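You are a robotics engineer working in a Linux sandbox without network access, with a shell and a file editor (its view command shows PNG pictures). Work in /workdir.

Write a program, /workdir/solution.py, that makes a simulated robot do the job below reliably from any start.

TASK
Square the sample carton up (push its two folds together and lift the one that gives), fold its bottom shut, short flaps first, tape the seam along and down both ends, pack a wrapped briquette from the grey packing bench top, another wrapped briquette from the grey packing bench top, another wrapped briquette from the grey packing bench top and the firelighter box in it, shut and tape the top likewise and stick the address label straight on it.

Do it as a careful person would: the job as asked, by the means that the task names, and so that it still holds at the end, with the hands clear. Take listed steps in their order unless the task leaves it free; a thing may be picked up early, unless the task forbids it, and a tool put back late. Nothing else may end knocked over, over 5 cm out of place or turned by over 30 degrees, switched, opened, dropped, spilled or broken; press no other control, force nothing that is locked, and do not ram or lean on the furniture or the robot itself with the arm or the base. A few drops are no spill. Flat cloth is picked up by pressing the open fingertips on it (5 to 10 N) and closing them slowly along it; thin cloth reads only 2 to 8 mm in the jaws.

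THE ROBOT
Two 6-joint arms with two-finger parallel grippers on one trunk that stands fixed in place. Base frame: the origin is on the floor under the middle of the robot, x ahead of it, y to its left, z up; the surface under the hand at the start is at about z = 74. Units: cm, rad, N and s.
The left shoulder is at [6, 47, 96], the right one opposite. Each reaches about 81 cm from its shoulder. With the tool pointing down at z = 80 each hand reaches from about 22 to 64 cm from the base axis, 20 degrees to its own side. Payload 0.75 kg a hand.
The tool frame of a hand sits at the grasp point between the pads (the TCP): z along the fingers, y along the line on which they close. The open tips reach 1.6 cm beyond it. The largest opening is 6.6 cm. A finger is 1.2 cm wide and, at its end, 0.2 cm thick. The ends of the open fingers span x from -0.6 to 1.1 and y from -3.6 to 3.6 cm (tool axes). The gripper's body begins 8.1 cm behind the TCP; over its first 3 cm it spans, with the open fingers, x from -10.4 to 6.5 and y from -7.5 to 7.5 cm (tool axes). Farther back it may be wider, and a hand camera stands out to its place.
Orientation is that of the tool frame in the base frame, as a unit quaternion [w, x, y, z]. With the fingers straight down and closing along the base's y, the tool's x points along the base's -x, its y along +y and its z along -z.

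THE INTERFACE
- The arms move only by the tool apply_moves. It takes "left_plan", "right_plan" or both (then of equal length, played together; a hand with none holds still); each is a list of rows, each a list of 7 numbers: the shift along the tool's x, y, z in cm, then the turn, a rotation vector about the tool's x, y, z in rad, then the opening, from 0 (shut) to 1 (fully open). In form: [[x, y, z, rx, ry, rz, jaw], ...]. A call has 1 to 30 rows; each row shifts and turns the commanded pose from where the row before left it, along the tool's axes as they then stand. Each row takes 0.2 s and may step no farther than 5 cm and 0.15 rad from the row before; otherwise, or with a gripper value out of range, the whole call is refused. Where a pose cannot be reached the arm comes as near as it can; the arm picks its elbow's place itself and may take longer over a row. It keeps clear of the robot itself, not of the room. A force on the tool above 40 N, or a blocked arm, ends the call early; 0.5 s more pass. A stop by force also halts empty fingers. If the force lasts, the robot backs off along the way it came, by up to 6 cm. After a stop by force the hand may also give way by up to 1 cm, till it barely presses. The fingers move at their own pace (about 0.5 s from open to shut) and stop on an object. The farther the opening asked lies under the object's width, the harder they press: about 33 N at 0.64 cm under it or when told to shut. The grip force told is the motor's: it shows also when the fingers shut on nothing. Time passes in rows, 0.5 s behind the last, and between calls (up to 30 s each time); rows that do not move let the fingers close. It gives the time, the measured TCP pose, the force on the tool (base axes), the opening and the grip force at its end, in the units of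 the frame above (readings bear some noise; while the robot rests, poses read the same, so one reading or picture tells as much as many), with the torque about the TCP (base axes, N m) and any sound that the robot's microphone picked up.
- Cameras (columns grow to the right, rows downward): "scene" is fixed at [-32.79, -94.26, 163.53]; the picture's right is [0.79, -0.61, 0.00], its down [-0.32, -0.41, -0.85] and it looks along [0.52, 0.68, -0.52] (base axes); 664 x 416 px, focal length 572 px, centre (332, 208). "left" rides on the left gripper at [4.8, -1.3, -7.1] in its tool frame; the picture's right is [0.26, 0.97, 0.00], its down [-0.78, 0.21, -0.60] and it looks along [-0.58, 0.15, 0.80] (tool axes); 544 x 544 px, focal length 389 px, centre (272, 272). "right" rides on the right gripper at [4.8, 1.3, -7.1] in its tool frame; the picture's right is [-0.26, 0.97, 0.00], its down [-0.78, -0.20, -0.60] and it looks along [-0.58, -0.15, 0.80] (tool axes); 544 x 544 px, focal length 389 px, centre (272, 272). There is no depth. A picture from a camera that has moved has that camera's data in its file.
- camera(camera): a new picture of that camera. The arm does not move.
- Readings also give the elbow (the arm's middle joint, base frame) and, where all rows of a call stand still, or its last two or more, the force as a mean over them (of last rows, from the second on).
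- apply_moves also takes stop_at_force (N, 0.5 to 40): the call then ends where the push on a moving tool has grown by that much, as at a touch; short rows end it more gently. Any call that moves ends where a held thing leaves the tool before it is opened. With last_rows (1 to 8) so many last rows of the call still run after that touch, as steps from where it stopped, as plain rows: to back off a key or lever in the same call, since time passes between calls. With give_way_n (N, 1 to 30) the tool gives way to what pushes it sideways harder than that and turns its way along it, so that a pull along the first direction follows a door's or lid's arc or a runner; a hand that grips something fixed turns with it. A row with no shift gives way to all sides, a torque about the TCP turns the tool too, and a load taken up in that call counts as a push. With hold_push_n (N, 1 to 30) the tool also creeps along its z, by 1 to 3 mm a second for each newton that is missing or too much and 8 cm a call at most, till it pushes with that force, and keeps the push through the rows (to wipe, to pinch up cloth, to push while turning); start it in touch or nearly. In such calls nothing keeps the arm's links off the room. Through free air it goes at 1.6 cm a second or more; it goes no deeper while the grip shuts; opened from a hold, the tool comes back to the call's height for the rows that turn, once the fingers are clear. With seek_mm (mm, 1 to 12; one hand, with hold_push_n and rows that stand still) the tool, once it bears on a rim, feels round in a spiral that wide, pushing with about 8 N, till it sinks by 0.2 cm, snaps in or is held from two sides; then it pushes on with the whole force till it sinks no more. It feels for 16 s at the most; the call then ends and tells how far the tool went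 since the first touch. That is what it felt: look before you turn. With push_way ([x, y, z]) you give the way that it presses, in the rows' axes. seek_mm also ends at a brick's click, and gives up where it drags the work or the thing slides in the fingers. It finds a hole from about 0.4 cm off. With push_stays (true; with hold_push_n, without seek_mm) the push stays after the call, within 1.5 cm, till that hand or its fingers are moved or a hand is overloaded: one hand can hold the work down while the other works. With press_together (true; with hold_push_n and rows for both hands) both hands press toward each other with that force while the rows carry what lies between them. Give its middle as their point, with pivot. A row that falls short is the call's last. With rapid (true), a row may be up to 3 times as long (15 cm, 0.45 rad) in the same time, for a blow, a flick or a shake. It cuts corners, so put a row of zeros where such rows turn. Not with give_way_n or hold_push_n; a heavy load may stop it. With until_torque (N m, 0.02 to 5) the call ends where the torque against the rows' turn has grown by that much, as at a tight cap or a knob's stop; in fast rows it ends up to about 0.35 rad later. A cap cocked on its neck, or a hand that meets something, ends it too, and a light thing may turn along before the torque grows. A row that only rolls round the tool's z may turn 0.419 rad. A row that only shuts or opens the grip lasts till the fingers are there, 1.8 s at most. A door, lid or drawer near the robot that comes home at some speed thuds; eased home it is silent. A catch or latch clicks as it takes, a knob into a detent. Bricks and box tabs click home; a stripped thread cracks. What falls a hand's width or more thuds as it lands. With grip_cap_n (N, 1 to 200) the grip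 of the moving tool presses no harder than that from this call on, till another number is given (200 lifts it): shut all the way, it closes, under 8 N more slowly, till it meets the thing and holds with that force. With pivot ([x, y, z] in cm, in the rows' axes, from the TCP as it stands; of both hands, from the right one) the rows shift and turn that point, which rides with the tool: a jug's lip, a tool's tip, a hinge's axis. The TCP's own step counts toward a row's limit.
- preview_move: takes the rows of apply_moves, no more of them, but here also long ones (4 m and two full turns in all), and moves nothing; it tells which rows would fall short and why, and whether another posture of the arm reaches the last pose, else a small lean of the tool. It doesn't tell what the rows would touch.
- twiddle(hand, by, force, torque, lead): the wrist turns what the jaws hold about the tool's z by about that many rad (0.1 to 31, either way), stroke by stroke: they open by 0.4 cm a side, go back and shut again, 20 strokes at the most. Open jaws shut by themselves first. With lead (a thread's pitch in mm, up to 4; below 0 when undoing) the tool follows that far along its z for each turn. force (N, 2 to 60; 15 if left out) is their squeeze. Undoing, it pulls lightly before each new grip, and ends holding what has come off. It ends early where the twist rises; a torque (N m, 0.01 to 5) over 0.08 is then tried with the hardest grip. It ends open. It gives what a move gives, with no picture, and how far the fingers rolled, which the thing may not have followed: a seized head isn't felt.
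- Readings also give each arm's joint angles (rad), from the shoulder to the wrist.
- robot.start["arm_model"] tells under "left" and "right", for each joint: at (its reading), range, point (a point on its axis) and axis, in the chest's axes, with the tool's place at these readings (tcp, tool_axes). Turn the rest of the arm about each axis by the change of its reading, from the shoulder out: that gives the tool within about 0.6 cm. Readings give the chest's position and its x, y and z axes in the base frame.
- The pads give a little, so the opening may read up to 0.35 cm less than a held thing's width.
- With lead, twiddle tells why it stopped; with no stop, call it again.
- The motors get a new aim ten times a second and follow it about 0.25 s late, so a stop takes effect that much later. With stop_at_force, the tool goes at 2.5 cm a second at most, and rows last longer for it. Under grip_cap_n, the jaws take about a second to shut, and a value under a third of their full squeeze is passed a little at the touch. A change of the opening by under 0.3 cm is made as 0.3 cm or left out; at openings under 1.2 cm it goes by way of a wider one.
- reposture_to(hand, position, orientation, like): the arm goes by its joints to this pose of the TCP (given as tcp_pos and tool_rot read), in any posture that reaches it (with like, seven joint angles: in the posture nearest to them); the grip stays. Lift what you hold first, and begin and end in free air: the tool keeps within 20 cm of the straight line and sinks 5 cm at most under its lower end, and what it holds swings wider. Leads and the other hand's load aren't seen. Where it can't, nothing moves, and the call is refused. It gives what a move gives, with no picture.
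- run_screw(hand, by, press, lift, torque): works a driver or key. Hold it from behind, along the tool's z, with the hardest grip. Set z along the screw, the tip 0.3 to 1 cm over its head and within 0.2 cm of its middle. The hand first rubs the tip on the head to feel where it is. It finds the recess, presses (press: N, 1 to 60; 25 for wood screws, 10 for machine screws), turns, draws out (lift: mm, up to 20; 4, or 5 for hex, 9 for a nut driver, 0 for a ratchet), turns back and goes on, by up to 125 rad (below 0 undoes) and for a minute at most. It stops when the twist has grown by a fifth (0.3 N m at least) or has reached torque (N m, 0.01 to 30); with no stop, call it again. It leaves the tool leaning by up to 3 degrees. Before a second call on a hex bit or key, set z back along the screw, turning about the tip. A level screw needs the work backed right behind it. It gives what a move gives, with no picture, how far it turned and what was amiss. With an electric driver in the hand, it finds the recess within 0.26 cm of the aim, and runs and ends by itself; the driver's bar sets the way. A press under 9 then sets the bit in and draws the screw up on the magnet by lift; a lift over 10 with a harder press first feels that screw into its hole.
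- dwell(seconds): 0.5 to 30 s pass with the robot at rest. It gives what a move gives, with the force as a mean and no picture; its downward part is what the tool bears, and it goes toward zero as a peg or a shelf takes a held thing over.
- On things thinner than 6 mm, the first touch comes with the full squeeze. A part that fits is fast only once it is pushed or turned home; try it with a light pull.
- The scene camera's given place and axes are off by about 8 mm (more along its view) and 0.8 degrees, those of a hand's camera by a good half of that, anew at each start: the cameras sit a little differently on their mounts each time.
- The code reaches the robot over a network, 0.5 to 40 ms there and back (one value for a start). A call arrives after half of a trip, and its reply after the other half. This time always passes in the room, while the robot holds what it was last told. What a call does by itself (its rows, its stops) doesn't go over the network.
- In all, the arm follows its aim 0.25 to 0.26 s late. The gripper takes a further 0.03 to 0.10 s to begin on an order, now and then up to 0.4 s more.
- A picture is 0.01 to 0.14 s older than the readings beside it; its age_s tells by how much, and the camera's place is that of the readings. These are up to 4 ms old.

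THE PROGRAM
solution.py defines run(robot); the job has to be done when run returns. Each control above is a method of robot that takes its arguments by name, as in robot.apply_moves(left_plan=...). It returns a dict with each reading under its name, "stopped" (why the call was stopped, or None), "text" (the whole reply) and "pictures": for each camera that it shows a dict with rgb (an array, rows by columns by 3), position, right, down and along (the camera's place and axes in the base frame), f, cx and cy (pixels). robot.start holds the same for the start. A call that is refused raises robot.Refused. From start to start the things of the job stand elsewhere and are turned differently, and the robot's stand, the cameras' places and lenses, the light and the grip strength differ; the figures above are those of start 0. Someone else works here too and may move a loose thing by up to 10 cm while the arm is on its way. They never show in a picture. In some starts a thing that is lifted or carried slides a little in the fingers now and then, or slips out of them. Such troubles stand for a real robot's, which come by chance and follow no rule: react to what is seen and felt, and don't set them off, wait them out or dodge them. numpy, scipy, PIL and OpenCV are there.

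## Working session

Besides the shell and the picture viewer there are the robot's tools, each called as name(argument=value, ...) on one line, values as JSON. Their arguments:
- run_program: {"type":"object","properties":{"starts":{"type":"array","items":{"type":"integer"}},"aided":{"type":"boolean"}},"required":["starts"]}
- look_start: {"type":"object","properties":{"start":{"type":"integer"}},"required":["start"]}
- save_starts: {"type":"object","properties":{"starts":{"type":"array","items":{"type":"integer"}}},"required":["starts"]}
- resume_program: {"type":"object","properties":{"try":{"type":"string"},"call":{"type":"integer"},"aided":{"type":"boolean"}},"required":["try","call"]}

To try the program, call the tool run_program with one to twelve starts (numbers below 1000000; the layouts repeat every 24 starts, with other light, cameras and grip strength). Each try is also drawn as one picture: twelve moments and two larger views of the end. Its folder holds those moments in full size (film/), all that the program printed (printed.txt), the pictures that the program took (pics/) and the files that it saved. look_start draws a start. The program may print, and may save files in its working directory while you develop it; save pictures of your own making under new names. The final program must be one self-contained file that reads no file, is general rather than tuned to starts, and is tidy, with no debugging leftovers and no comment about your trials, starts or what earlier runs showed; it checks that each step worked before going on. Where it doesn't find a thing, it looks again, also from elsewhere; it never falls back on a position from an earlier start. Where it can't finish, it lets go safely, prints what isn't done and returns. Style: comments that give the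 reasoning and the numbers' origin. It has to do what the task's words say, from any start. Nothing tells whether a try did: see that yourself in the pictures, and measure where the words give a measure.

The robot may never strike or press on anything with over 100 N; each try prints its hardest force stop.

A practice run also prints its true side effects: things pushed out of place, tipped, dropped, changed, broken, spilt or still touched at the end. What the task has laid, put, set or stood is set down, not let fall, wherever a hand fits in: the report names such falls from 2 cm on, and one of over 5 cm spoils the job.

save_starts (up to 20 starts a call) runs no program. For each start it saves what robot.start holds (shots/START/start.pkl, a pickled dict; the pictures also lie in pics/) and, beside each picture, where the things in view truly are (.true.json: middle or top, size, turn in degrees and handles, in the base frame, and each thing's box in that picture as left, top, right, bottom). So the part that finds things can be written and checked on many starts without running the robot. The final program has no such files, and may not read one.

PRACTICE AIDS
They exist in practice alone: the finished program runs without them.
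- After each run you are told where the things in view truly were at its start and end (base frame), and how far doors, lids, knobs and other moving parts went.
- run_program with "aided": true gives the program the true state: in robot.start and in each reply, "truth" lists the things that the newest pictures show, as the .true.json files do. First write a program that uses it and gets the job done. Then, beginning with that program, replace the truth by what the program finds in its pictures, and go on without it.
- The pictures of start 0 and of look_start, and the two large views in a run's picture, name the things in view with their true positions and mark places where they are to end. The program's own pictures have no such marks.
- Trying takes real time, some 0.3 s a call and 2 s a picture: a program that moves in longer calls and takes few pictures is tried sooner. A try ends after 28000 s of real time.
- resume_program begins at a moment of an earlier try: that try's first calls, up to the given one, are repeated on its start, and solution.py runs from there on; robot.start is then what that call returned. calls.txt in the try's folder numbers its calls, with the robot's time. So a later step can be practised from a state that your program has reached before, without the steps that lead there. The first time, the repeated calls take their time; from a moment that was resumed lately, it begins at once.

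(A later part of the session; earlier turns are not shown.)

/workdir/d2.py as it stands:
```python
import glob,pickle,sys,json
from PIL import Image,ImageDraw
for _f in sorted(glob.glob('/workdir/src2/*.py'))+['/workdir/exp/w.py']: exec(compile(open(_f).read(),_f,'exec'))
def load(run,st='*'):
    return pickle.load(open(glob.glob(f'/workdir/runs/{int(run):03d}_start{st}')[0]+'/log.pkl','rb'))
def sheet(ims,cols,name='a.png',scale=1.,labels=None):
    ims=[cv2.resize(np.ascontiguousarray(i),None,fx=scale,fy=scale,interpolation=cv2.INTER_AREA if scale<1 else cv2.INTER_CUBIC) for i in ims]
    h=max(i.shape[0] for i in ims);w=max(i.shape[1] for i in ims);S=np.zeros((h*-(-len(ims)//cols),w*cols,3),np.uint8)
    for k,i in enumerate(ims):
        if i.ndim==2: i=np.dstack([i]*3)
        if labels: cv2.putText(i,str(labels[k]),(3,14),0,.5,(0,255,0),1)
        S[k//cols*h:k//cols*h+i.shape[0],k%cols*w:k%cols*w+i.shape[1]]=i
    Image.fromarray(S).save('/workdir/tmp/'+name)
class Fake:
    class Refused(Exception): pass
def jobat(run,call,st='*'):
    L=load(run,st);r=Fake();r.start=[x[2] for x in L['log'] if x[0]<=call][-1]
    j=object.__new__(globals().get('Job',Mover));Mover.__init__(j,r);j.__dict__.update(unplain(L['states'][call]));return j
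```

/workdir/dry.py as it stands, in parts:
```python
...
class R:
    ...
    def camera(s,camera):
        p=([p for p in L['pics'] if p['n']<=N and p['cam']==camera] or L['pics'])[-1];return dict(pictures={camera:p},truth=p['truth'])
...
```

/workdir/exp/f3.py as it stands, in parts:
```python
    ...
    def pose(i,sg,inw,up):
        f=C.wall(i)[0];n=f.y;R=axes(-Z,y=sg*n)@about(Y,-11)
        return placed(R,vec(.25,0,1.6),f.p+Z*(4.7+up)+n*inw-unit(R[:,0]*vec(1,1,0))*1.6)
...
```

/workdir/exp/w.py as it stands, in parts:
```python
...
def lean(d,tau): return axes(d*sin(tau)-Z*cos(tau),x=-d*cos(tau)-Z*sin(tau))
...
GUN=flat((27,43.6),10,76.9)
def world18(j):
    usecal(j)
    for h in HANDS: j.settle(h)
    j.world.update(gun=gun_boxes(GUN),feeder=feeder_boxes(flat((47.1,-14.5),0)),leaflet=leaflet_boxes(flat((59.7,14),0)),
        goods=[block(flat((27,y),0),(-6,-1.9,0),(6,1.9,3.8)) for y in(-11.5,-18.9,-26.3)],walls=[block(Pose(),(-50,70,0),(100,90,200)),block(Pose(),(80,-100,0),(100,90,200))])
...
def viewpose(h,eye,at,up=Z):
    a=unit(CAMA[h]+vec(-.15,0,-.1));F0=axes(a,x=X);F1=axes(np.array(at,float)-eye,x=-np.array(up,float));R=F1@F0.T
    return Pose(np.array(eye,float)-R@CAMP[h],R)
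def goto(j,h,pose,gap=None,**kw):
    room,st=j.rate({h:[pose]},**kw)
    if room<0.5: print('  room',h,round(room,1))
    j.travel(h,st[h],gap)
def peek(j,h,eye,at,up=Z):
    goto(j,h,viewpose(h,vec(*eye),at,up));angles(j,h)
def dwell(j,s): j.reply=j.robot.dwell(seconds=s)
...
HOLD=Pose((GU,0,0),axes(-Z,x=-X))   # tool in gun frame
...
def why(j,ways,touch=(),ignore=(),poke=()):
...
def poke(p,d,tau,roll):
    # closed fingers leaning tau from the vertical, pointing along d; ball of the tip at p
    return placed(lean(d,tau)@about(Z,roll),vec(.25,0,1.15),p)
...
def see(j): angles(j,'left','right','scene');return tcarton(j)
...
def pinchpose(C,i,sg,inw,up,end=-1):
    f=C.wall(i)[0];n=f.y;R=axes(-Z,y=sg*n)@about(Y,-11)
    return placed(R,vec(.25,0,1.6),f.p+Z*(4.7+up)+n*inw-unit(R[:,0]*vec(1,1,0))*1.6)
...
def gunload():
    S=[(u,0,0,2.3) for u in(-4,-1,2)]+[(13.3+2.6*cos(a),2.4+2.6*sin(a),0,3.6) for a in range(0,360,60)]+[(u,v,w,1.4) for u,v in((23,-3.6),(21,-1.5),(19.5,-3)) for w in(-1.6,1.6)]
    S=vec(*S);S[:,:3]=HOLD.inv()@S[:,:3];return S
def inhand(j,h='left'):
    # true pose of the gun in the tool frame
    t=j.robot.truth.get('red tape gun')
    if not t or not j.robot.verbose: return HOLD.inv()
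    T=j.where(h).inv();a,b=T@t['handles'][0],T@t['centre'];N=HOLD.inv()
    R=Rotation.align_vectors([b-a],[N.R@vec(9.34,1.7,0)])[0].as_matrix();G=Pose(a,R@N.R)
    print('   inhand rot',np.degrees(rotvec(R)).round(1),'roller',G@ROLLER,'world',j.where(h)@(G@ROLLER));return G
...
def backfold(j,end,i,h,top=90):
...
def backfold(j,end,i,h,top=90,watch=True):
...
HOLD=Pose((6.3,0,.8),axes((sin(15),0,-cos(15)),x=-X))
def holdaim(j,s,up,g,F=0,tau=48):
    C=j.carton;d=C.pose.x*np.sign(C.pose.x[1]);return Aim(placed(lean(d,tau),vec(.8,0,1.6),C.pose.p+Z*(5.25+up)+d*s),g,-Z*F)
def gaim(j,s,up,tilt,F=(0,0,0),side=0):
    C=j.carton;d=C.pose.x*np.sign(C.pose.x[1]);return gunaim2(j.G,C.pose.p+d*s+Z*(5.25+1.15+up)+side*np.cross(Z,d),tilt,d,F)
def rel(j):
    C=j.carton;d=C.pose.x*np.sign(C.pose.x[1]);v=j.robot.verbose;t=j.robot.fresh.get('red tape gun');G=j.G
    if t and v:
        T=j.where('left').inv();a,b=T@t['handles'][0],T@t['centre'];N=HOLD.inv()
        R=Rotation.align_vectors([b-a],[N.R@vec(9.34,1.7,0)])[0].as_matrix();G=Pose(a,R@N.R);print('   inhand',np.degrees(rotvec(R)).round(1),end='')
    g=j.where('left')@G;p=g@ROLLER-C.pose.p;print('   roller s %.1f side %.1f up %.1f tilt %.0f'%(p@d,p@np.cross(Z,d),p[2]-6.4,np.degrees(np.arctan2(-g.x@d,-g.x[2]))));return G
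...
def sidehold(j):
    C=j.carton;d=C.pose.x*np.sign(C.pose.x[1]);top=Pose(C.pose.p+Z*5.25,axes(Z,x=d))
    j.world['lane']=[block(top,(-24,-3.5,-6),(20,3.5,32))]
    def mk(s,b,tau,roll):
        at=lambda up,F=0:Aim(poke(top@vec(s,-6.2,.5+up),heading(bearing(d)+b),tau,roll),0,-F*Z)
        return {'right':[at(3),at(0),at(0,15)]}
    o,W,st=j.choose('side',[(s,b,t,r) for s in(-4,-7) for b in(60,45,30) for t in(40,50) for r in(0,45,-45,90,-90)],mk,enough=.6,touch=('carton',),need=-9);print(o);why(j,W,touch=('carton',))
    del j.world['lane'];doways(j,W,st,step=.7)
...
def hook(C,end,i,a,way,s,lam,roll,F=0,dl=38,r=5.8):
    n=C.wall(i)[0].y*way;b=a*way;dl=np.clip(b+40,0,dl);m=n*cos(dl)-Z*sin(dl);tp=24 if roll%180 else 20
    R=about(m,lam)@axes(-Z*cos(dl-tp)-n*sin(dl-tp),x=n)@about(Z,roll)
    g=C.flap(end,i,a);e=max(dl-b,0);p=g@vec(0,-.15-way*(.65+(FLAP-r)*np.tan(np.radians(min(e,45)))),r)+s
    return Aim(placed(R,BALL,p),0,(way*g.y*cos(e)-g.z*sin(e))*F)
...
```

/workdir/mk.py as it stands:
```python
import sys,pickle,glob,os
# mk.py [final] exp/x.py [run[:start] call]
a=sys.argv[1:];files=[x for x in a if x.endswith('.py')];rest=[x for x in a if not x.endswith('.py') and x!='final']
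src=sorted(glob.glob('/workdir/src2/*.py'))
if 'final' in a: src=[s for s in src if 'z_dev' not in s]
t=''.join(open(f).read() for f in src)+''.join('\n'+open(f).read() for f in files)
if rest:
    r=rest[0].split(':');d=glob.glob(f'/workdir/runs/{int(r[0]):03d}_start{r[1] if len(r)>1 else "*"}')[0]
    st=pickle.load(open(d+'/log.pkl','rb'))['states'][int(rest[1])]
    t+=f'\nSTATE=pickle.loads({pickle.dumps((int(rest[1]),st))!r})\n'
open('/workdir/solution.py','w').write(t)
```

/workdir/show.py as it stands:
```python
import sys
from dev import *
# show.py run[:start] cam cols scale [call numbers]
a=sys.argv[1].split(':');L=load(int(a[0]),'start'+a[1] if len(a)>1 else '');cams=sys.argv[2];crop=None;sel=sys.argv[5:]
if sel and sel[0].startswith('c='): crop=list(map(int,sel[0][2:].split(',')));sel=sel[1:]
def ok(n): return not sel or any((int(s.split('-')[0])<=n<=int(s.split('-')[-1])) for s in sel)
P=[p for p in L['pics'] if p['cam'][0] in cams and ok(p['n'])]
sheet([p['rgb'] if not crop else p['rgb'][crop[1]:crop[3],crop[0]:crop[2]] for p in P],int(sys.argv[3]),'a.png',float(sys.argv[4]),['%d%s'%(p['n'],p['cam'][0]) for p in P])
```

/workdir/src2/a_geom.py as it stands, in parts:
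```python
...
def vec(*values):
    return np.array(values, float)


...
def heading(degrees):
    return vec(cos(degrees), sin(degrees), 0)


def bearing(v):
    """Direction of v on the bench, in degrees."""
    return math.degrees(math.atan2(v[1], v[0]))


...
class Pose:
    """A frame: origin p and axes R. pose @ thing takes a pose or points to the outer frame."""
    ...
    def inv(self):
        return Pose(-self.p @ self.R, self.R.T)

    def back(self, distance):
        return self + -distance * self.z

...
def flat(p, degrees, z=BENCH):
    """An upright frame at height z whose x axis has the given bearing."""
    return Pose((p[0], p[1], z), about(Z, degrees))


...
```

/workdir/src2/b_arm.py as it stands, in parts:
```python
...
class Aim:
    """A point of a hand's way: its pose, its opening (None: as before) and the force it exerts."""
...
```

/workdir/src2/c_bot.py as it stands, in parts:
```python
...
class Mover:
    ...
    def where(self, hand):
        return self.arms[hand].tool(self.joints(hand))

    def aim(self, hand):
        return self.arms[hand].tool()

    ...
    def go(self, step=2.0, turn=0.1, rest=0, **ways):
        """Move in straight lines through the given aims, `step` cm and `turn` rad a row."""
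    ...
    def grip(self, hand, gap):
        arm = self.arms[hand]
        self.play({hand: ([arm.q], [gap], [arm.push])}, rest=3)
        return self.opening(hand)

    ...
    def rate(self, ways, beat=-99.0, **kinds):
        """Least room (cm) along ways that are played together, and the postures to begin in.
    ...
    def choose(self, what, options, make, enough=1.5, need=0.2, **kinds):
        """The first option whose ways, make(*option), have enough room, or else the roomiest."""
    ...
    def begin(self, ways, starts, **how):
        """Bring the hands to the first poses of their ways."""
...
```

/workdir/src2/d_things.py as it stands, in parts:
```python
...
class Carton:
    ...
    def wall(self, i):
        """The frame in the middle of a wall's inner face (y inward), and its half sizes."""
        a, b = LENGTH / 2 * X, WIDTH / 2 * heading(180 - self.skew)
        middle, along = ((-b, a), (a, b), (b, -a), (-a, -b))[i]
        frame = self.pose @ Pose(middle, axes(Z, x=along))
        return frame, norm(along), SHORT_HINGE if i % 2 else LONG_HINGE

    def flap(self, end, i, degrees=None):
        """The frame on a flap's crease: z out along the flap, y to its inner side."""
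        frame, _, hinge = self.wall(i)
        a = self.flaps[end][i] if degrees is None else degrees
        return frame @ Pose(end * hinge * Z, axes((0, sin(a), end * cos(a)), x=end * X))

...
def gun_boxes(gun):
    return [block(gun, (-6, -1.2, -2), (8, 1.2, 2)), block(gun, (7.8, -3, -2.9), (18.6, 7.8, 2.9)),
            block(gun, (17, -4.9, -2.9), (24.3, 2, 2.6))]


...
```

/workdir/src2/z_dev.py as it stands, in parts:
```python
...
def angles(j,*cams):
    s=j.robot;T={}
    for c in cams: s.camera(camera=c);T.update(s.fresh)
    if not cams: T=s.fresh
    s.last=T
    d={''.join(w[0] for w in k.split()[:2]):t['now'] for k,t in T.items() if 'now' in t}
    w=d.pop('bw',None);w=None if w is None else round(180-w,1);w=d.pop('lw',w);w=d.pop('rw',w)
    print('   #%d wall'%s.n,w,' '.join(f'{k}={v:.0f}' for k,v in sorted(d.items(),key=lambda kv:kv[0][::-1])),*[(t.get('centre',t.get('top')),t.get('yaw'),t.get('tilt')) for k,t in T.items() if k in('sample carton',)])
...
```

```bash
cd /workdir && head -42 runs/053_start18/printed.txt | cut -c1-130 | sed 's/np.float64//g'; cat exp/f4.py | head -30
```

```text
   #456 wall 89.2 bb=90 lb=90 rb=90 bt=-41 ft=-42 lt=71 rt=63 ([42.3, 15.9, 79.2], -122.0, 90)
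   carton [35.67 19.8  79.22] x 58.5 z [ 0. -0.  1.] 89.2 [90. 90. 90. 90.] [-42.  71. -41.  63.]
    briquette [ 5.2  0.2 -2.6] [38.2, 24.3, 76.6] 153.0 0
    briquette [-5.3  0.  -2.6] [32.9, 15.3, 76.6] -32.0 0
    ghter box [-1.5 -0.1 -0.5] [35.0, 18.5, 78.7] -29.0 32
    ess label [-24.6 -25.5   2.3] [44.5, -14.5, 81.5] -90.0 0
left n=10 joint1 row5 17.7; carton row5 s12 1.7;
   #462 wall 89.2 lb=90 bt=-41 ft=-42 lt=130 rt=63 ([42.3, 15.9, 79.2], -122.0, 90)
   #466 wall 89.2 fb=90 lb=90 rb=90 bt=-41 ft=-42 lt=78 rt=63 ([42.4, 16.2, 79.2], -121.0, 90)
   carton [35.75 20.07 79.23] x 58.9 z [-0. -0.  1.] 89.2 [90. 90. 90. 90.] [-42.  78. -41.  63.]
left n=10 joint1 row5 15.8; carton row5 s17 0.7;
   #470 wall 89.2 lb=90 bt=-41 ft=-42 lt=78 rt=130 ([42.4, 16.2, 79.2], -121.0, 90)
   #474 wall 89.2 fb=90 lb=90 bt=-41 ft=-42 lt=78 rt=78 ([42.4, 16.1, 79.2], -121.0, 90)
   carton [35.73 20.02 79.22] x 58.8 z [-0. -0.  1.] 89.2 [90. 90. 90. 90.] [-42.  78. -41.  78.]
((0, 180), (-50, 90))
left n=21 joint2 row2 11.5; rest row16 s6 -0.3;
right n=21 joint5 row16 0.1; feeder row2 s19 1.9; rest row16 s7 -0.4;
apart [14, 13, 26] -2.5
#475 l [21.7 23.7 90.5] d [-0.1  0.   0.1] r0.2 F [ 3. -3.  0.] g 0.0  
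#476 r [45.4  8.5 89.8] d [-0.   0.3  0.6] r0.6 F [-3. -4.  2.] g 0.0  
#477 l [22.2 23.4 88.2] d [-0.1  0.1  0. ] r0.5 F [ 0.  0. -4.] g 0.0  
#477 r [44.9  8.8 87.5] d [-0.2  0.1 -0.9] r0.7 F [ 5.  5. -3.] g 0.0  
#478 l [23.1 22.9 89.4] d [ 0.2 -0.   0.1] r0.5 F [-2.  3. -1.] g 0.0  
#478 r [44.1  9.3 88.8] d [-2.4  1.5 -0.4] r2.1 F [6. 5. 0.] g 0.0  
{'left': (5.725240737686684), 'right': (3.0)}
   #479 wall 89.2 fb=90 lb=90 bt=-24 ft=-6 lt=78 rt=78 ([42.3, 16.1, 79.2], -122.0, 90)
#480 l [24.  22.3 90.3] d [ 0.1 -0.  -0. ] r0.6 F [-3.  4. -1.] g 0.0  
#480 r [43.2  9.8 89.8] d [-1.   0.6 -1. ] r1.3 F [ 5.  5. -2.] g 0.0  
{'left': (5.579227319520295), 'right': (3.0)}
   #481 wall 89.2 fb=90 lb=90 bt=-14 ft=-6 lt=78 rt=78 ([42.3, 16.1, 79.2], -122.0, 90)
#482 l [25.2 21.6 90.9] d [ 0.   0.  -0.1] r0.4 F [-4.  4. -0.] g 0.0  
#482 r [42.2 10.4 90.5] d [-0.6  0.3 -1. ] r1.0 F [ 4.  2. -2.] g 0.0  
{'left': (5.583516227253404), 'right': (3.0)}
   #483 wall 89.2 fb=90 lb=90 bt=-2 ft=3 lt=78 rt=78 ([42.3, 16.1, 79.2], -122.0, 90)
#484 l [26.6 20.7 91.3] d [-0.1  0.1  0. ] r0.5 F [-4.  4.  0.] g 0.0  
#484 r [40.8 11.3 91. ] d [-0.1  0.1 -0.9] r0.7 F [ 3. -0. -2.] g 0.0  
{'left': (5.753838264893616), 'right': (3.0)}
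   #485 wall 89.2 fb=90 lb=90 bt=8 ft=10 lt=78 rt=78 ([42.3, 16.1, 79.2], -122.0, 90)
#486 l [28.  19.9 91.3] d [-0.3  0.2  0. ] r0.7 F [-11.  10.   4.] g 0.0  
#486 r [39.3 12.2 91. ] d [ 2.  -1.3 -0.9] r3.4 F [ 5. -5. -2.] g 0.0  
{'left': (6.323883028086224), 'right': (6.54610710783108)}
   #487 wall 89.2 fb=90 lb=90 bt=10 ft=10 lt=78 rt=78 ([43.1, 15.7, 79.2], -121.0, 90)
def main(j):
    C=see(j)
    mk=lambda seq:{'left':[Aim(pinchpose(C,3,-1,a,b),g) for a,b,g in seq]}
    j.go(step=.7,**mk([(1.3,-3.8,6.6),(1.6,-3.8,3.8)]));dwell(j,10)
    angles(j,'left');j.go(step=.7,rest=3,**mk([(1.6,-1,3.8),(1,4.5,3.8)]));C=see(j)
    j.go(left=j.aim('left')+Y*15+Z*6)
    W=longways(C,[-25,0,20,45,70,90],40,15,90,90);room,st=j.rate(W,touch=('carton',));j.begin(W,st)
    for seq,F in(([0,10,20],6),([30],6)):
        j.go(step=.7,**longways(C,seq,40,15,90,90,F));angles(j,'left','right','scene')
    if j.robot.truth['back bottom flap']['now']<22: return
    for seq,F in(([45],6),([70],6),([88],6),([88],10),([70,45,20],0)):
        j.go(step=.7,**longways(C,seq,40,15,90,90,F))
        if F==10: dwell(j,30)
        angles(j,'left','right','scene')
    see(j)
```

```bash
cd /workdir && cat > exp/v5.py <<'E'
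def main(j):
    world18(j);j.robot.verbose=False;B=flat((27,-11.5),0,75.9)
    goto(j,'right',viewpose('right',vec(27,-22,90),B.p,Y));j.robot.camera(camera='right')
    for u in(6.4,6.0,5.7,5.4,5.0):
        P=Pose(B@vec(u+.4,0,1.4),lean(-X,0)) if 0 else Pose(B@vec(u+.9,0,1.4),lean(X,0))
        if u>6.3: goto(j,'right',P+Z*6,5)
        j.go(right=P,rest=2);g=j.grip('right',0);T=j.robot.camera(camera='right')['truth'];print(u,j.where('right').p,g,[t['centre'] for t in T if 'briq' in t['name']]);j.grip('right',5)
    j.go(right=P+Z*8)
    for e in((30,-14.5,92),(36,-28,86),(42,-16,100)):
        goto(j,'right',viewpose('right',vec(*e),(43,-14.5,81.5),Z if e[2]<99 else X));j.robot.camera(camera='right')
E
python3 mk.py exp/w.py exp/v5.py
```

```text
(no output)
```

run_program(starts=[18], aided=true)

```text
start 18: the program ran to its end; ended at 43 s after 32 calls; force stops 0; side effects: none; picture: runs/054_start18/film.png
truly, at the start (base frame, cm): wrapped briquette middle [27.0, -18.9, 75.9], turned 2.0 degrees; sample carton inside top [30.0, 21.5, 81.8], turned -90.0 degrees; wrapped briquette middle [27.0, -26.3, 75.9], turned 4.0 degrees; wrapped briquette middle [27.0, -11.5, 75.9], turned 0.0 degrees; firelighter box middle [46.0, -27.4, 75.5], turned 174.0 degrees; address label middle [44.5, -14.5, 81.5], turned -90.0 degrees; sample carton left wall middle [34.5, 25.0, 74.8], turned to 2.0 degrees (shut 90.0, open 0.0); sample carton left top flap middle [43.0, 25.0, 74.8], turned to 0.0 degrees (shut 90.0, open 0.0); sample carton front top flap middle [43.4, 21.5, 74.2], turned to 0.0 degrees (shut 90.0, open 0.0); sample carton back wall middle [34.5, 6.5, 75.1], turned to 178.0 degrees (shut 90.0, open 0.0); sample carton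 back top flap middle [43.4, 6.5, 75.1], turned to 0.0 degrees (shut 90.0, open 0.0); sample carton left bottom flap middle [26.0, 25.0, 74.8], turned to 0.0 degrees (shut 90.0, open 0.0); sample carton front bottom flap middle [25.6, 21.5, 74.2], turned to 0.0 degrees (shut 90.0, open 0.0); sample carton right wall middle [34.5, 3.0, 74.4], turned to 2.0 degrees (shut 90.0, open 0.0); sample carton back bottom flap middle [25.6, 6.5, 75.1], turned to 0.0 degrees (shut 90.0, open 0.0); label feeder middle [47.1, -14.5, 77.7], turned -90.0 degrees
truly, at the end (base frame, cm): wrapped briquette middle [27.0, -18.9, 75.9], turned 2.0 degrees; sample carton inside top [30.0, 21.5, 81.8], turned -90.0 degrees; wrapped briquette middle [27.0, -26.3, 75.9], turned 4.0 degrees; wrapped briquette middle [26.6, -11.5, 75.9], turned 0.0 degrees; firelighter box middle [46.0, -27.4, 75.5], turned 174.0 degrees; address label middle [44.5, -14.5, 81.5], turned -90.0 degrees; label feeder middle [47.1, -14.5, 77.7], turned -90.0 degrees; sample carton right top flap middle [43.0, 3.0, 74.4], turned to -0.0 degrees (shut 90.0, open 0.0); sample carton right wall middle [34.5, 3.0, 74.4], turned to 2.0 degrees (shut 90.0, open 0.0); sample carton back top flap middle [43.4, 6.5, 75.1], turned to 0.0 degrees (shut 90.0, open 0.0); sample carton left wall middle [34.5, 25.0, 74.8], turned to 2.0 degrees (shut 90.0, open 0.0); sample carton back wall middle [34.5, 6.5, 75.1], turned to 178.0 degrees (shut 90.0, open 0.0); sample carton left top flap middle [43.0, 25.0, 74.8], turned to 0.0 degrees (shut 90.0, open 0.0); sample carton front top flap middle [43.4, 21.5, 74.2], turned to 0.0 degrees (shut 90.0, open 0.0); sample carton right bottom flap middle [26.0, 3.0, 74.4], turned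 to -0.0 degrees (shut 90.0, open 0.0); sample carton left bottom flap middle [26.0, 25.0, 74.8], turned to 0.0 degrees (shut 90.0, open 0.0)
truly, parts that move: sample carton left wall turns from 90 (shut) to 0 (open) degrees: 2 at the start, 2 to 2 on the way, 2 at the end; sample carton left top flap turns from 90 (shut) to 0 (open) degrees: 0 at the start, 0 to 0 on the way, 0 at the end; sample carton front top flap turns from 90 (shut) to 0 (open) degrees: 0 at the start, 0 to 0 on the way, 0 at the end; sample carton back wall turns from 90 (shut) to 0 (open) degrees: 178 at the start, 178 to 178 on the way, 178 at the end; sample carton back top flap turns from 90 (shut) to 0 (open) degrees: 0 at the start, 0 to 0 on the way, 0 at the end; sample carton left bottom flap turns from 90 (shut) to 0 (open) degrees: 0 at the start, 0 to 0 on the way, 0 at the end; sample carton front bottom flap turns from 90 (shut) to 0 (open) degrees: 0 at the start, 0 to 0 on the way, 0 at the end; sample carton right wall turns from 90 (shut) to 0 (open) degrees: 2 at the start, 2 to 2 on the way, 2 at the end
6.4 [ 34.3  -11.51  77.34] 0.0 [[27.0, -18.9, 75.9], [27.0, -26.3, 75.9], [27.0, -11.5, 75.9]]
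6.0 [ 33.96 -11.54  77.18] 0.0 [[27.0, -18.9, 75.9], [27.0, -26.3, 75.9], [26.8, -11.4, 75.9]]
5.7 [ 33.45 -11.52  77.02] 2.92 [[27.0, -18.9, 75.9], [27.0, -26.3, 75.9], [26.7, -11.5, 75.9]]
5.4 [ 33.22 -11.6   77.02] 3.0 [[27.0, -18.9, 75.9], [27.0, -26.3, 75.9], [26.7, -11.5, 75.9]]
5.0 [ 32.78 -11.65  77.06] 3.2 [[27.0, -18.9, 75.9], [27.0, -26.3, 75.9], [26.6, -11.5, 75.9]]
```

```bash
cd /workdir && ./py show.py 54 r 3 0.8
```

```text
(no output)
```

View /workdir/tmp/a.png

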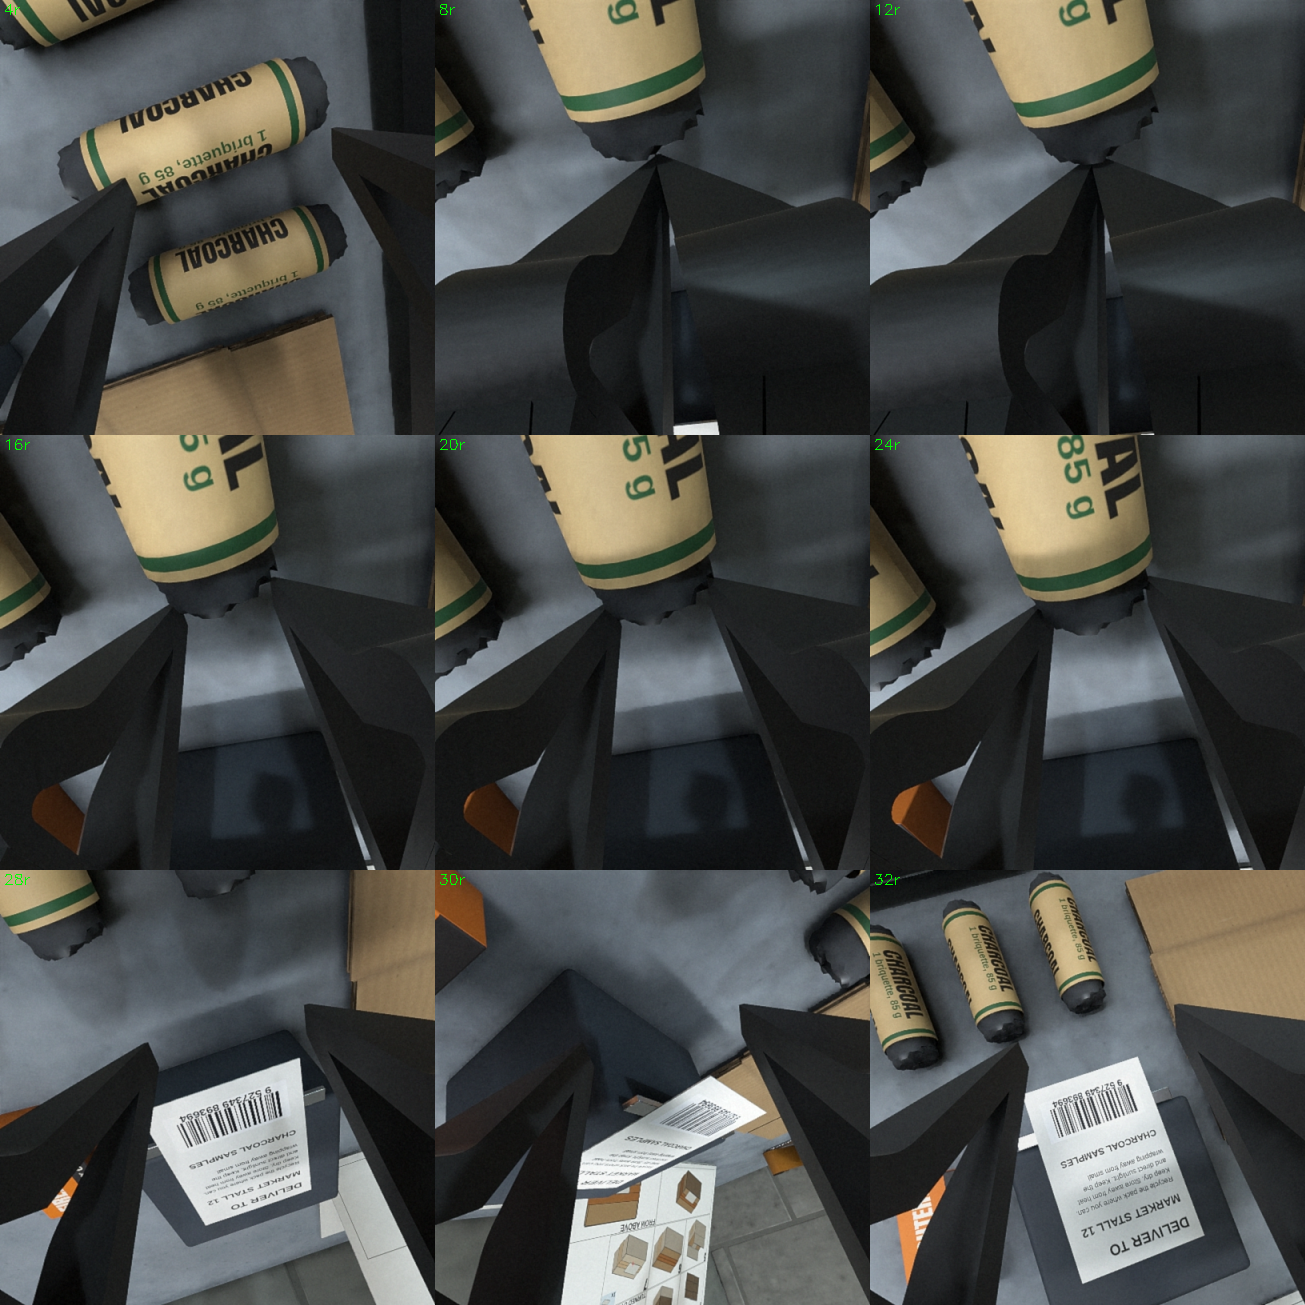

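```bash
cd /workdir && cat > exp/v6.py <<'E'
def main(j):
    j.robot.verbose=False;C=j.carton;d=C.pose.x;n=C.wall(2)[0].y
    j.go(left=[j.aim('left'),j.aim('left')-3*n,j.aim('left')-3*n+5*Z],right=[j.aim('right'),j.aim('right')+3*n,j.aim('right')+3*n+5*Z]);C=see(j)
    def mk(b,tau,roll,F=0,out=0):
        return Aim(poke(C.flap(1,0,0)@vec(0,-.8-out,-2.5)-6*d,heading(bearing(C.pose.p-j.arms['right'].shoulder)+b),tau,roll),0,-n*F)
    ob=j.choose('back',[(b,t,r) for b in(25,40,50,80) for t in(55,70) for r in(0,90,-90)],lambda *o:{'right':[mk(*o,0,2),mk(*o)]},enough=.1,poke=('carton',),need=-9)[0]
    for inw in(.27,-.2,-.6):
        goto(j,'right',Pose((32,-28,95),lean(heading(40),0)))
        for i in(1,3):
            seq=[(1.5,6,6.6),(1.5,-2,6.6),(inw,-3.7,6.6),(1.5,-2,6.6),(1.5,6,6.6)]
            o,W,st=j.choose('crease',[(1,),(-1,)],lambda sg:{'left':[Aim(pinchpose(C,i,sg,a,b),g) for a,b,g in seq]},touch=('carton',),need=-9)
            j.begin(W,st);j.go(left=W['left'][1:3],step=.7);dwell(j,30);angles(j,'left');j.go(left=W['left'][3:]);C=see(j)
        goto(j,'right',mk(*ob,0,2).pose,0);j.go(right=mk(*ob))
        H=lambda a,F=0:hook(C,1,2,a,1,-6*d,0,180,F)
        goto(j,'left',H(-25).pose+Z*3,0);j.go(left=[H(-25),H(0)])
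        for F in(6,10,14,18):
            j.go(left=H(25,F),right=mk(*ob,F*.6),rest=5);print(F,np.round(j.reply['left_ft_force']),np.round(j.reply['right_ft_force']),end='');angles(j,'scene')
            if j.robot.truth['back top flap']['now']>24: break
        ok=j.robot.truth['back top flap']['now']>24
        if ok: j.go(left=[H(38,6),H(60,6),H(90,6)],right=mk(*ob,0),step=.7);dwell(j,20);angles(j,'scene');j.go(left=j.aim('left')+8*Z);see(j);return
        j.go(left=[H(10),H(-25),H(-25).pose+3*Z],right=[mk(*ob),mk(*ob,0,2)]);C=see(j)
E
./go exp/v6.py 53 485 | tail -3
```

```text
   carton [35.68 20.05 79.23] x 58.5 z [-0.  0.  1.] 89.2 [90. 90. 90. 90.] [10. 78.  8. 78.]
6 [-4.  4.  0.] [ 3. -0. -2.]10 [-4.  4.  0.] [ 3. -0. -2.]14 [-4.  4.  0.] [ 3. -0. -2.]18 [-4.  4.  0.] [ 3. -0. -2.]   carton [35.68 20.05 79.23] x 58.5 z [-0.  0.  1.] 89.2 [90. 90. 90. 90.] [10. 78.  8. 78.]
dry ok 588
```

resume_program(try="runs/053_start18", call=485, aided=true)

```text
start 18: the program ran to its end; ended at 1151 s after 37 calls; force stops 0; side effects: order carton is still touched; picture: runs/055_start18/film.png
truly, at the start (base frame, cm): wrapped briquette middle [27.0, -18.9, 75.9], turned 2.0 degrees; sample carton inside top [30.0, 21.5, 81.8], turned -90.0 degrees; wrapped briquette middle [27.0, -26.3, 75.9], turned 4.0 degrees; wrapped briquette middle [27.0, -11.5, 75.9], turned 0.0 degrees; firelighter box middle [46.0, -27.4, 75.5], turned 174.0 degrees; address label middle [44.5, -14.5, 81.5], turned -90.0 degrees; sample carton left wall middle [34.5, 25.0, 74.8], turned to 2.0 degrees (shut 90.0, open 0.0); sample carton left top flap middle [43.0, 25.0, 74.8], turned to 0.0 degrees (shut 90.0, open 0.0); sample carton front top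 flap middle [43.4, 21.5, 74.2], turned to 0.0 degrees (shut 90.0, open 0.0); sample carton back wall middle [34.5, 6.5, 75.1], turned to 178.0 degrees (shut 90.0, open 0.0); sample carton back top flap middle [43.4, 6.5, 75.1], turned to 0.0 degrees (shut 90.0, open 0.0); sample carton left bottom flap middle [26.0, 25.0, 74.8], turned to 0.0 degrees (shut 90.0, open 0.0); sample carton front bottom flap middle [25.6, 21.5, 74.2], turned to 0.0 degrees (shut 90.0, open 0.0); sample carton right wall middle [34.5, 3.0, 74.4], turned to 2.0 degrees (shut 90.0, open 0.0); sample carton back bottom flap middle [25.6, 6.5, 75.1], turned to 0.0 degrees (shut 90.0, open 0.0); label feeder middle [47.1, -14.5, 77.7], turned -90.0 degrees
truly, at the end (base frame, cm): sample carton middle [42.2, 15.4, 79.2], turned -125.0 degrees; wrapped briquette middle [36.0, 21.2, 76.2], turned -28.0 degrees; wrapped briquette middle [38.7, 24.2, 76.6], turned 149.0 degrees; firelighter box middle [35.2, 18.3, 78.4], turned -34.0 degrees; address label middle [44.5, -14.5, 81.5], turned -90.0 degrees; sample carton front top flap middle [42.6, 15.1, 88.1], turned to -6.9 degrees (shut 90.0, open 0.0); sample carton right top flap middle [31.7, 13.8, 84.1], turned to 87.1 degrees (shut 90.0, open 0.0); sample carton back top flap middle [32.1, 22.5, 86.7], turned to 51.4 degrees (shut 90.0, open 0.0); sample carton right wall middle [29.5, 10.7, 79.2], turned to 89.8 degrees (shut 90.0, open 0.0); sample carton left top flap middle [40.3, 25.8, 84.1], turned to 87.0 degrees (shut 90.0, open 0.0); sample carton back wall middle [29.7, 24.3, 79.2], turned to 90.2 degrees (shut 90.0, open 0.0); sample carton left bottom flap middle [40.3, 25.8, 74.5], turned to 89.7 degrees (shut 90.0, open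 0.0); sample carton left wall middle [42.5, 28.9, 79.2], turned to 89.8 degrees (shut 90.0, open 0.0); label feeder middle [47.1, -14.5, 77.7], turned -90.0 degrees; carton leaflet middle [69.4, 14.0, 87.3], turned -90.0 degrees; red tape gun middle [36.1, 47.1, 76.9], turned 9.0 degrees
truly, parts that move: sample carton left wall turns from 90 (shut) to 0 (open) degrees: 2 at the start, 2 to 89.8 on the way, 89.8 at the end; sample carton left top flap turns from 90 (shut) to 0 (open) degrees: 0 at the start, 0 to 134.8 on the way, 87 at the end; sample carton front top flap turns from 90 (shut) to 0 (open) degrees: 0 at the start, -42.5 to 9.8 on the way, -6.9 at the end; sample carton back wall turns from 90 (shut) to 0 (open) degrees: 178 at the start, 90.1 to 178 on the way, 90.2 at the end; sample carton back top flap turns from 90 (shut) to 0 (open) degrees: 0 at the start, -41.3 to 88 on the way, 51.4 at the end; sample carton left bottom flap turns from 90 (shut) to 0 (open) degrees: 0 at the start, 0 to 89.7 on the way, 89.7 at the end; sample carton front bottom flap turns from 90 (shut) to 0 (open) degrees: 0 at the start, 0 to 90 on the way, 90 at the end; sample carton right wall turns from 90 (shut) to 0 (open) degrees: 2 at the start, 2 to 89.8 on the way, 89.8 at the end
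   #489 wall 89.2 bb=90 fb=90 lb=90 rb=90 bt=-9 ft=-7 lt=78 rt=78 ([42.3, 16.1, 79.2], -122.0, 90)
   carton [35.68 20.05 79.24] x 58.5 z [ 0. -0.  1.] 89.2 [90. 90. 90. 90.] [-7. 78. -9. 78.]
   #494 wall 89.2 bb=90 fb=90 lb=90 rb=90 bt=-9 ft=-7 lt=135 rt=78 ([42.3, 16.1, 79.2], -122.0, 90)
   #498 wall 89.2 bb=90 fb=90 lb=90 rb=90 bt=-9 ft=-7 lt=82 rt=78 ([42.3, 16.1, 79.2], -122.0, 90)
   carton [35.68 20.06 79.24] x 58.4 z [0. 0. 1.] 89.2 [90. 90. 90. 90.] [-7. 82. -9. 78.]
   #502 wall 89.2 lb=90 bt=-9 ft=-7 lt=81 rt=134 ([42.3, 16.1, 79.2], -121.0, 90)
   #506 wall 89.2 bb=90 fb=90 lb=90 bt=-9 ft=-7 lt=81 rt=81 ([42.3, 16.1, 79.2], -121.0, 90)
   carton [35.7  20.06 79.24] x 58.5 z [ 0. -0.  1.] 89.2 [90. 90. 90. 90.] [-7. 81. -9. 81.]
6 [-8.  6.  4.] [ 7.  1. -3.]   #513 wall 89.8 bb=90 lb=90 bt=22 ft=-7 lt=82 rt=82
10 [-8.  5.  2.] [ 7. -2. -2.]   #515 wall 89.8 bb=90 lb=90 bt=24 ft=-7 lt=83 rt=83
   #518 wall 89.8 bb=90 lb=90 bt=88 ft=-7 lt=90 rt=90
   #522 wall 89.8 lb=90 bt=51 ft=-7 lt=87 rt=87 ([42.2, 15.4, 79.2], -125.0, 90)
   carton [35.98 19.82 79.21] x 54.4 z [-0. -0.  1.] 89.8 [90. 90. 90. 90.] [-7. 87. 51. 87.]
```

```bash
cd /workdir && cat exp/t1.py | head -20; cat > exp/v7.py <<'E'
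def main(j):
    j.robot.verbose=False
    j.go(right=j.aim('right').back(3));C=see(j);backfold(j,1,0,'right',watch=False);C=see(j);d=C.pose.x
    g=GUN@HOLD;goto(j,'left',g+Z*8,5.5)
    goto(j,'right',holdaim(j,-8,9,6.6).pose,6.6);j.go(right=[holdaim(j,-8,3,6.6,5),holdaim(j,-8,0,4.6,10),holdaim(j,-8,0,4.6,17)],step=.7);C=see(j);d=C.pose.x
    j.go(left=g,step=1.5,rest=2);j.grip('left',0);j.world.pop('gun')
    j.go(left=j.aim('left')+Z*8);j.arms['left'].load=gunload();angles(j,'left');j.robot.verbose=True;j.G=inhand(j)
    goto(j,'left',gaim(j,4,5,25).pose);j.go(left=gaim(j,-1,2,25));angles(j,'right');j.G=rel(j)
    A=((-1,0,25),(-1,0,25,-6*Z),(9,0,25,-6*Z),(11.3,0,30,-4*Z),(12.4,-.2,45,-3*Z),(13,-1.2,55,-2*Z-d*1),(12.5,-2.2,60,-3*d),(12.45,-4.2,60,-5*d),(12.45,-6.4,60,-5*d),(12.45,-6.4,45,-3*d),(12.45,-6.4,35,-2*d),(16,-6.4,45),(18,6,45))
    why(j,{'left':[gaim(j,*a) for a in A]},touch=('carton',))
    j.go(left=[gaim(j,*a) for a in A],step=.7);j.robot.verbose=False
    j.go(right=[holdaim(j,-8,0,4.6),holdaim(j,-8,7,4.6)],step=1);C=see(j);d=C.pose.x
    sidehold(j);t=-35;D=1
    A=((-15,-7.2,t),(-12.45,-7.2,t),(-12.45,-7.2,t,6.5*d),(-12.45,-1.7,t,6*d+D*Z),(-12.6,-1.7,t,D*Z),(-12.8,.8,-20,D*Z),(-10.3,.8,0,d*D),(-10.3,0,0,d*D),(-10.3,0,0,d*D-8*Z),(-3,0,10,d*D-8*Z),(10.5,0,10,d*D-8*Z),
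      (10.5,0,10,d*D),(13.5,.5,30,d*D),(13.5,.3,62,d*D),(13.3,-2.2,64,-D*Z),(12.45,-2.2,64,-D*Z),(12.45,-2.2,64,-D*Z-6*d),(12.45,-7,64,-6*d-D*Z),(12.45,-7,38,-2*d),(16,-7,45),(18,6,45))
    why(j,{'left':[gaim(j,*a) for a in A]},touch=('carton',));j.robot.verbose=True
    goto(j,'left',gaim(j,-15,4,t).pose)
    for a,b in((0,4),(4,11),(11,21)): j.go(left=[gaim(j,*a) for a in A[a:b]],step=.7);angles(j,'scene');rel(j)
    j.go(right=[j.aim('right'),j.aim('right')+Z*4]);j.robot.verbose=False
    goto(j,'left',g+Z*8);j.go(left=g+.2*Z,step=1.5);j.grip('left',5.5);j.arms['left'].load=np.zeros((0,4));j.go(left=g+Z*8);j.world['gun']=gun_boxes(GUN)
    j.go(right=j.aim('right').back(6));peek(j,'left',C.pose.p+d*24+Z*17,C.pose.p+d*5);C=see(j)
E
./go exp/v7.py 55 522 | grep -v "^#"
```

```text
def main(b):
    a=rad(10);u=A(np.cos(a),np.sin(a),0);v=np.cross(Z,u);H=A(27,43.6,76.9)
    b.go(left=viewpose('left',H+u*10+Z*30,H+u*10,X));b.look('left')
    b.go(left=viewpose('left',H+u*22-v*2+Z*14,H+u*22-v*2,X));b.look('left')
    b.go(left=viewpose('left',H+u*14-v*2+Z*18,H+u*14-v*2,X));b.look('left')
    R=frame(-Z,v)
    b.go(left=[(H+u*GU+Z*8,R,.7),(H+u*GU,R)],step=1.5);b.look('left')
    b.go(left=(None,None,0),wait=3);b.look('left')
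    b.go(left=(H+u*GU+Z*15,),step=1.5);b.look('left');print(b.truth.get('red tape gun'))
    b.go(right=viewpose('right',A(40,-8,100),A(34,20,85)))
    b.go(left=([34,35,108],));b.look('right');print(b.truth.get('red tape gun'))
    b.go(left=gunpose([34.5,12,82],0),turn=.06);b.look('right');print(b.truth.get('red tape gun'),b.q('left'));b.look('left')
    b.go(right=viewpose('right',A(28,-14,88),A(34,12,77),X))
    for z in(78,77,76.5,76,75.5):
        b.go(left=gunpose([34.5,12,z],0),step=.5);b.look('right')
    for y in(15,20,26):
        b.go(left=gunpose([34.5,y,z],0),step=.7);b.angles('right')
    for t in(-15,-30,-45):
        b.go(left=[gunpose([34.5,y,z],t+k) for k in(10,5,0)],step=.7);b.angles('right')
    b.go(left=gunpose([34.5,y,z+6],t),step=.7);b.angles('right');b.look('scene')
   carton [35.98 19.82 79.21] x 54.4 z [-0. -0.  1.] 89.8 [90. 90. 90. 90.] [-7. 87. 51. 87.]
(-35, 0)
(0, 35, 0)
left n=14 joint2 row0 8.4;
right n=14 joint2 row10 1.7;
apart [7, 19, 17] 0.6
   carton [35.98 19.82 79.21] x 54.4 z [-0. -0.  1.] 89.8 [90. 90. 90. 90.] [-7. 87. 51. 87.]
   carton [35.98 19.82 79.21] x 54.4 z [-0. -0.  1.] 89.8 [90. 90. 90. 90.] [-7. 87. 51. 87.]
   inhand rot [ 0.  0. -0.] roller [16.84  3.53  9.89] world [50.59 44.18 76.9 ]
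Traceback (most recent call last):
  File "/workdir/dry.py", line 27, in <module>
    G['run'](R());print('dry ok',spy[0].n)
    ~~~~~~~~^^^^^
  File "solution.py", line 655, in run
    main(j)
    ~~~~^^^
  File "solution.py", line 912, in main
    goto(j,'left',gaim(j,4,5,25).pose);j.go(left=gaim(j,-1,2,25));angles(j,'right');j.G=rel(j)
                                       ~~~~^^^^^^^^^^^^^^^^^^^^^^
  File "solution.py", line 404, in go
    raise Trouble(f"the {hand} arm cannot reach along its way")
sol.Trouble: the left arm cannot reach along its way
```

```bash
cd /workdir && cat > tmp/q.py <<'E'
from d2 import *
j=jobat(55,522);j.G=HOLD.inv();j.arms['left'].load=gunload();j.world.pop('gun');j.world.pop('carton');j.world.pop('goods');j.world.pop('feeder');j.world.pop('leaflet');C=j.carton
for z in(79.25,86.6):
  for x,y,b in((36,20,55),(36,20,70),(40,20,55),(40,20,70),(44,20,55),(38,12,55),(38,12,70),(38,28,60),(44,28,60)):
    C.pose=flat((x,y),b,z);o=[]
    for a in((-15,-7.2,-35),(-12.5,-1.7,-35),(-12.8,.8,-20),(-10,0,0),(-1,0,25),(0,0,10),(10.5,0,10),(10.5,0,30),(13.5,.3,62),(12.45,-7,64),(12.45,-7,38),(16,-7,45)):
        o.append(min(9,j.rate({'left':[gaim(j,*a)]})[0]))
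    print(z,x,y,b,np.array(o).round(1))
C.pose=flat((36,20),55,79.25)
for a in((4,5,25),(-1,2,25),(10.5,0,10),(12.45,-7,64),(12.45,-7,38)): why(j,{'left':[gaim(j,*a)]});print(j.rate({'left':[gaim(j,*a)]}))
E
./py tmp/q.py
```

```text
79.25 36 20 55 [-1.5  1.5  4.5  4.5  4.5  4.5  4.5  4.5  4.5  3.5  3.5  3.5]
79.25 36 20 70 [0.8 4.5 4.5 4.5 4.5 4.5 4.5 4.5 4.5 3.5 3.5 3.5]
79.25 40 20 55 [0.7 4.5 4.5 4.5 4.5 4.5 4.5 4.5 4.5 3.5 3.5 3.5]
79.25 40 20 70 [2.3 4.5 4.5 4.5 4.5 4.5 4.5 4.5 4.5 3.5 3.5 3.5]
79.25 44 20 55 [1.7 4.5 4.5 4.5 4.5 4.5 4.5 4.5 4.5 3.5 3.5 3.5]
79.25 38 12 55 [0.5 3.3 4.5 4.5 4.5 4.5 4.5 4.5 4.5 3.5 3.5 3.5]
79.25 38 12 70 [1.7 4.5 4.5 4.5 4.5 4.5 4.5 4.5 4.5 3.5 3.5 3.5]
79.25 38 28 60 [0.7 4.5 4.5 4.5 4.5 4.5 4.5 4.5 2.7 3.1 3.5 3.5]
79.25 44 28 60 [2.1 4.5 4.5 4.5 4.5 4.5 4.5 4.5 2.7 3.1 3.5 3.5]
86.6 36 20 55 [1.7 4.5 4.5 4.5 3.  3.2 3.2 4.3 4.5 4.5 4.5 4.5]
86.6 36 20 70 [4.5 4.5 4.5 4.5 4.4 4.5 3.2 2.9 4.5 4.5 4.5 4.5]
86.6 40 20 55 [4.5 4.5 4.5 4.5 3.1 3.  3.4 4.4 4.5 4.5 4.5 4.5]
86.6 40 20 70 [4.5 4.5 4.5 4.5 3.9 4.4 3.  3.2 4.5 4.5 4.5 4.5]
86.6 44 20 55 [4.5 4.5 4.5 4.  3.2 3.  3.6 4.4 4.5 4.5 4.5 4.5]
86.6 38 12 55 [3.  4.5 4.5 4.5 3.4 3.7 3.  3.5 4.5 4.5 4.5 4.5]
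86.6 38 12 70 [4.5 4.5 4.5 4.5 4.5 4.5 4.  3.4 4.5 4.5 4.5 4.5]
86.6 38 28 60 [4.5 4.5 4.5 4.5 3.  2.6 4.  4.5 2.7 3.1 4.5 4.5]
86.6 44 28 60 [4.5 4.5 4.5 4.  3.4 3.  4.1 4.5 2.7 3.1 4.5 4.5]
left n=1 joint2 row0 11.0;
(np.float64(3.6405844161124166), {'left': array([ 0.44, -0.37,  2.56, -0.35, -0.61,  0.69])})
left n=1 joint2 row0 9.8;
(np.float64(4.23020515451885), {'left': array([ 0.7 , -0.29,  2.62,  0.1 , -0.73,  0.33])})
left n=1 joint2 row0 9.7;
(np.float64(4.5), {'left': array([ 0.35, -0.21,  2.62, -0.37, -0.83,  0.38])})
left n=1 joint1 row0 13.8;
(np.float64(3.542072665400616), {'left': array([-0.25,  0.53,  2.32,  2.21,  1.36, -1.81])})
left n=1 joint2 row0 12.0;
(np.float64(3.459076296968894), {'left': array([-0.08,  0.27,  2.5 , -0.77, -1.27,  0.89])})
```

```bash
cd /workdir && sed -i 's/j.robot.verbose=True/j.robot.verbose=V/g; s/^    j.robot.verbose=False$/    V=j.robot.verbose;j.robot.verbose=False/; s/(-15,-7.2,t)/(-13.4,-7.2,t)/; s/gaim(j,-15,4,t)/gaim(j,-13.6,4,t)/' exp/v7.py && ./go exp/v7.py 55 522 | grep -v "^#" | tail -12
```

```text
  File "/workdir/dry.py", line 27, in <module>
    G['run'](R());print('dry ok',spy[0].n)
    ~~~~~~~~^^^^^
  File "solution.py", line 655, in run
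    main(j)
    ~~~~^^^
  File "solution.py", line 912, in main
    goto(j,'left',gaim(j,4,5,25).pose);j.go(left=gaim(j,-1,2,25));angles(j,'right');j.G=rel(j)
                                       ~~~~^^^^^^^^^^^^^^^^^^^^^^
  File "solution.py", line 404, in go
    raise Trouble(f"the {hand} arm cannot reach along its way")
sol.Trouble: the left arm cannot reach along its way
```

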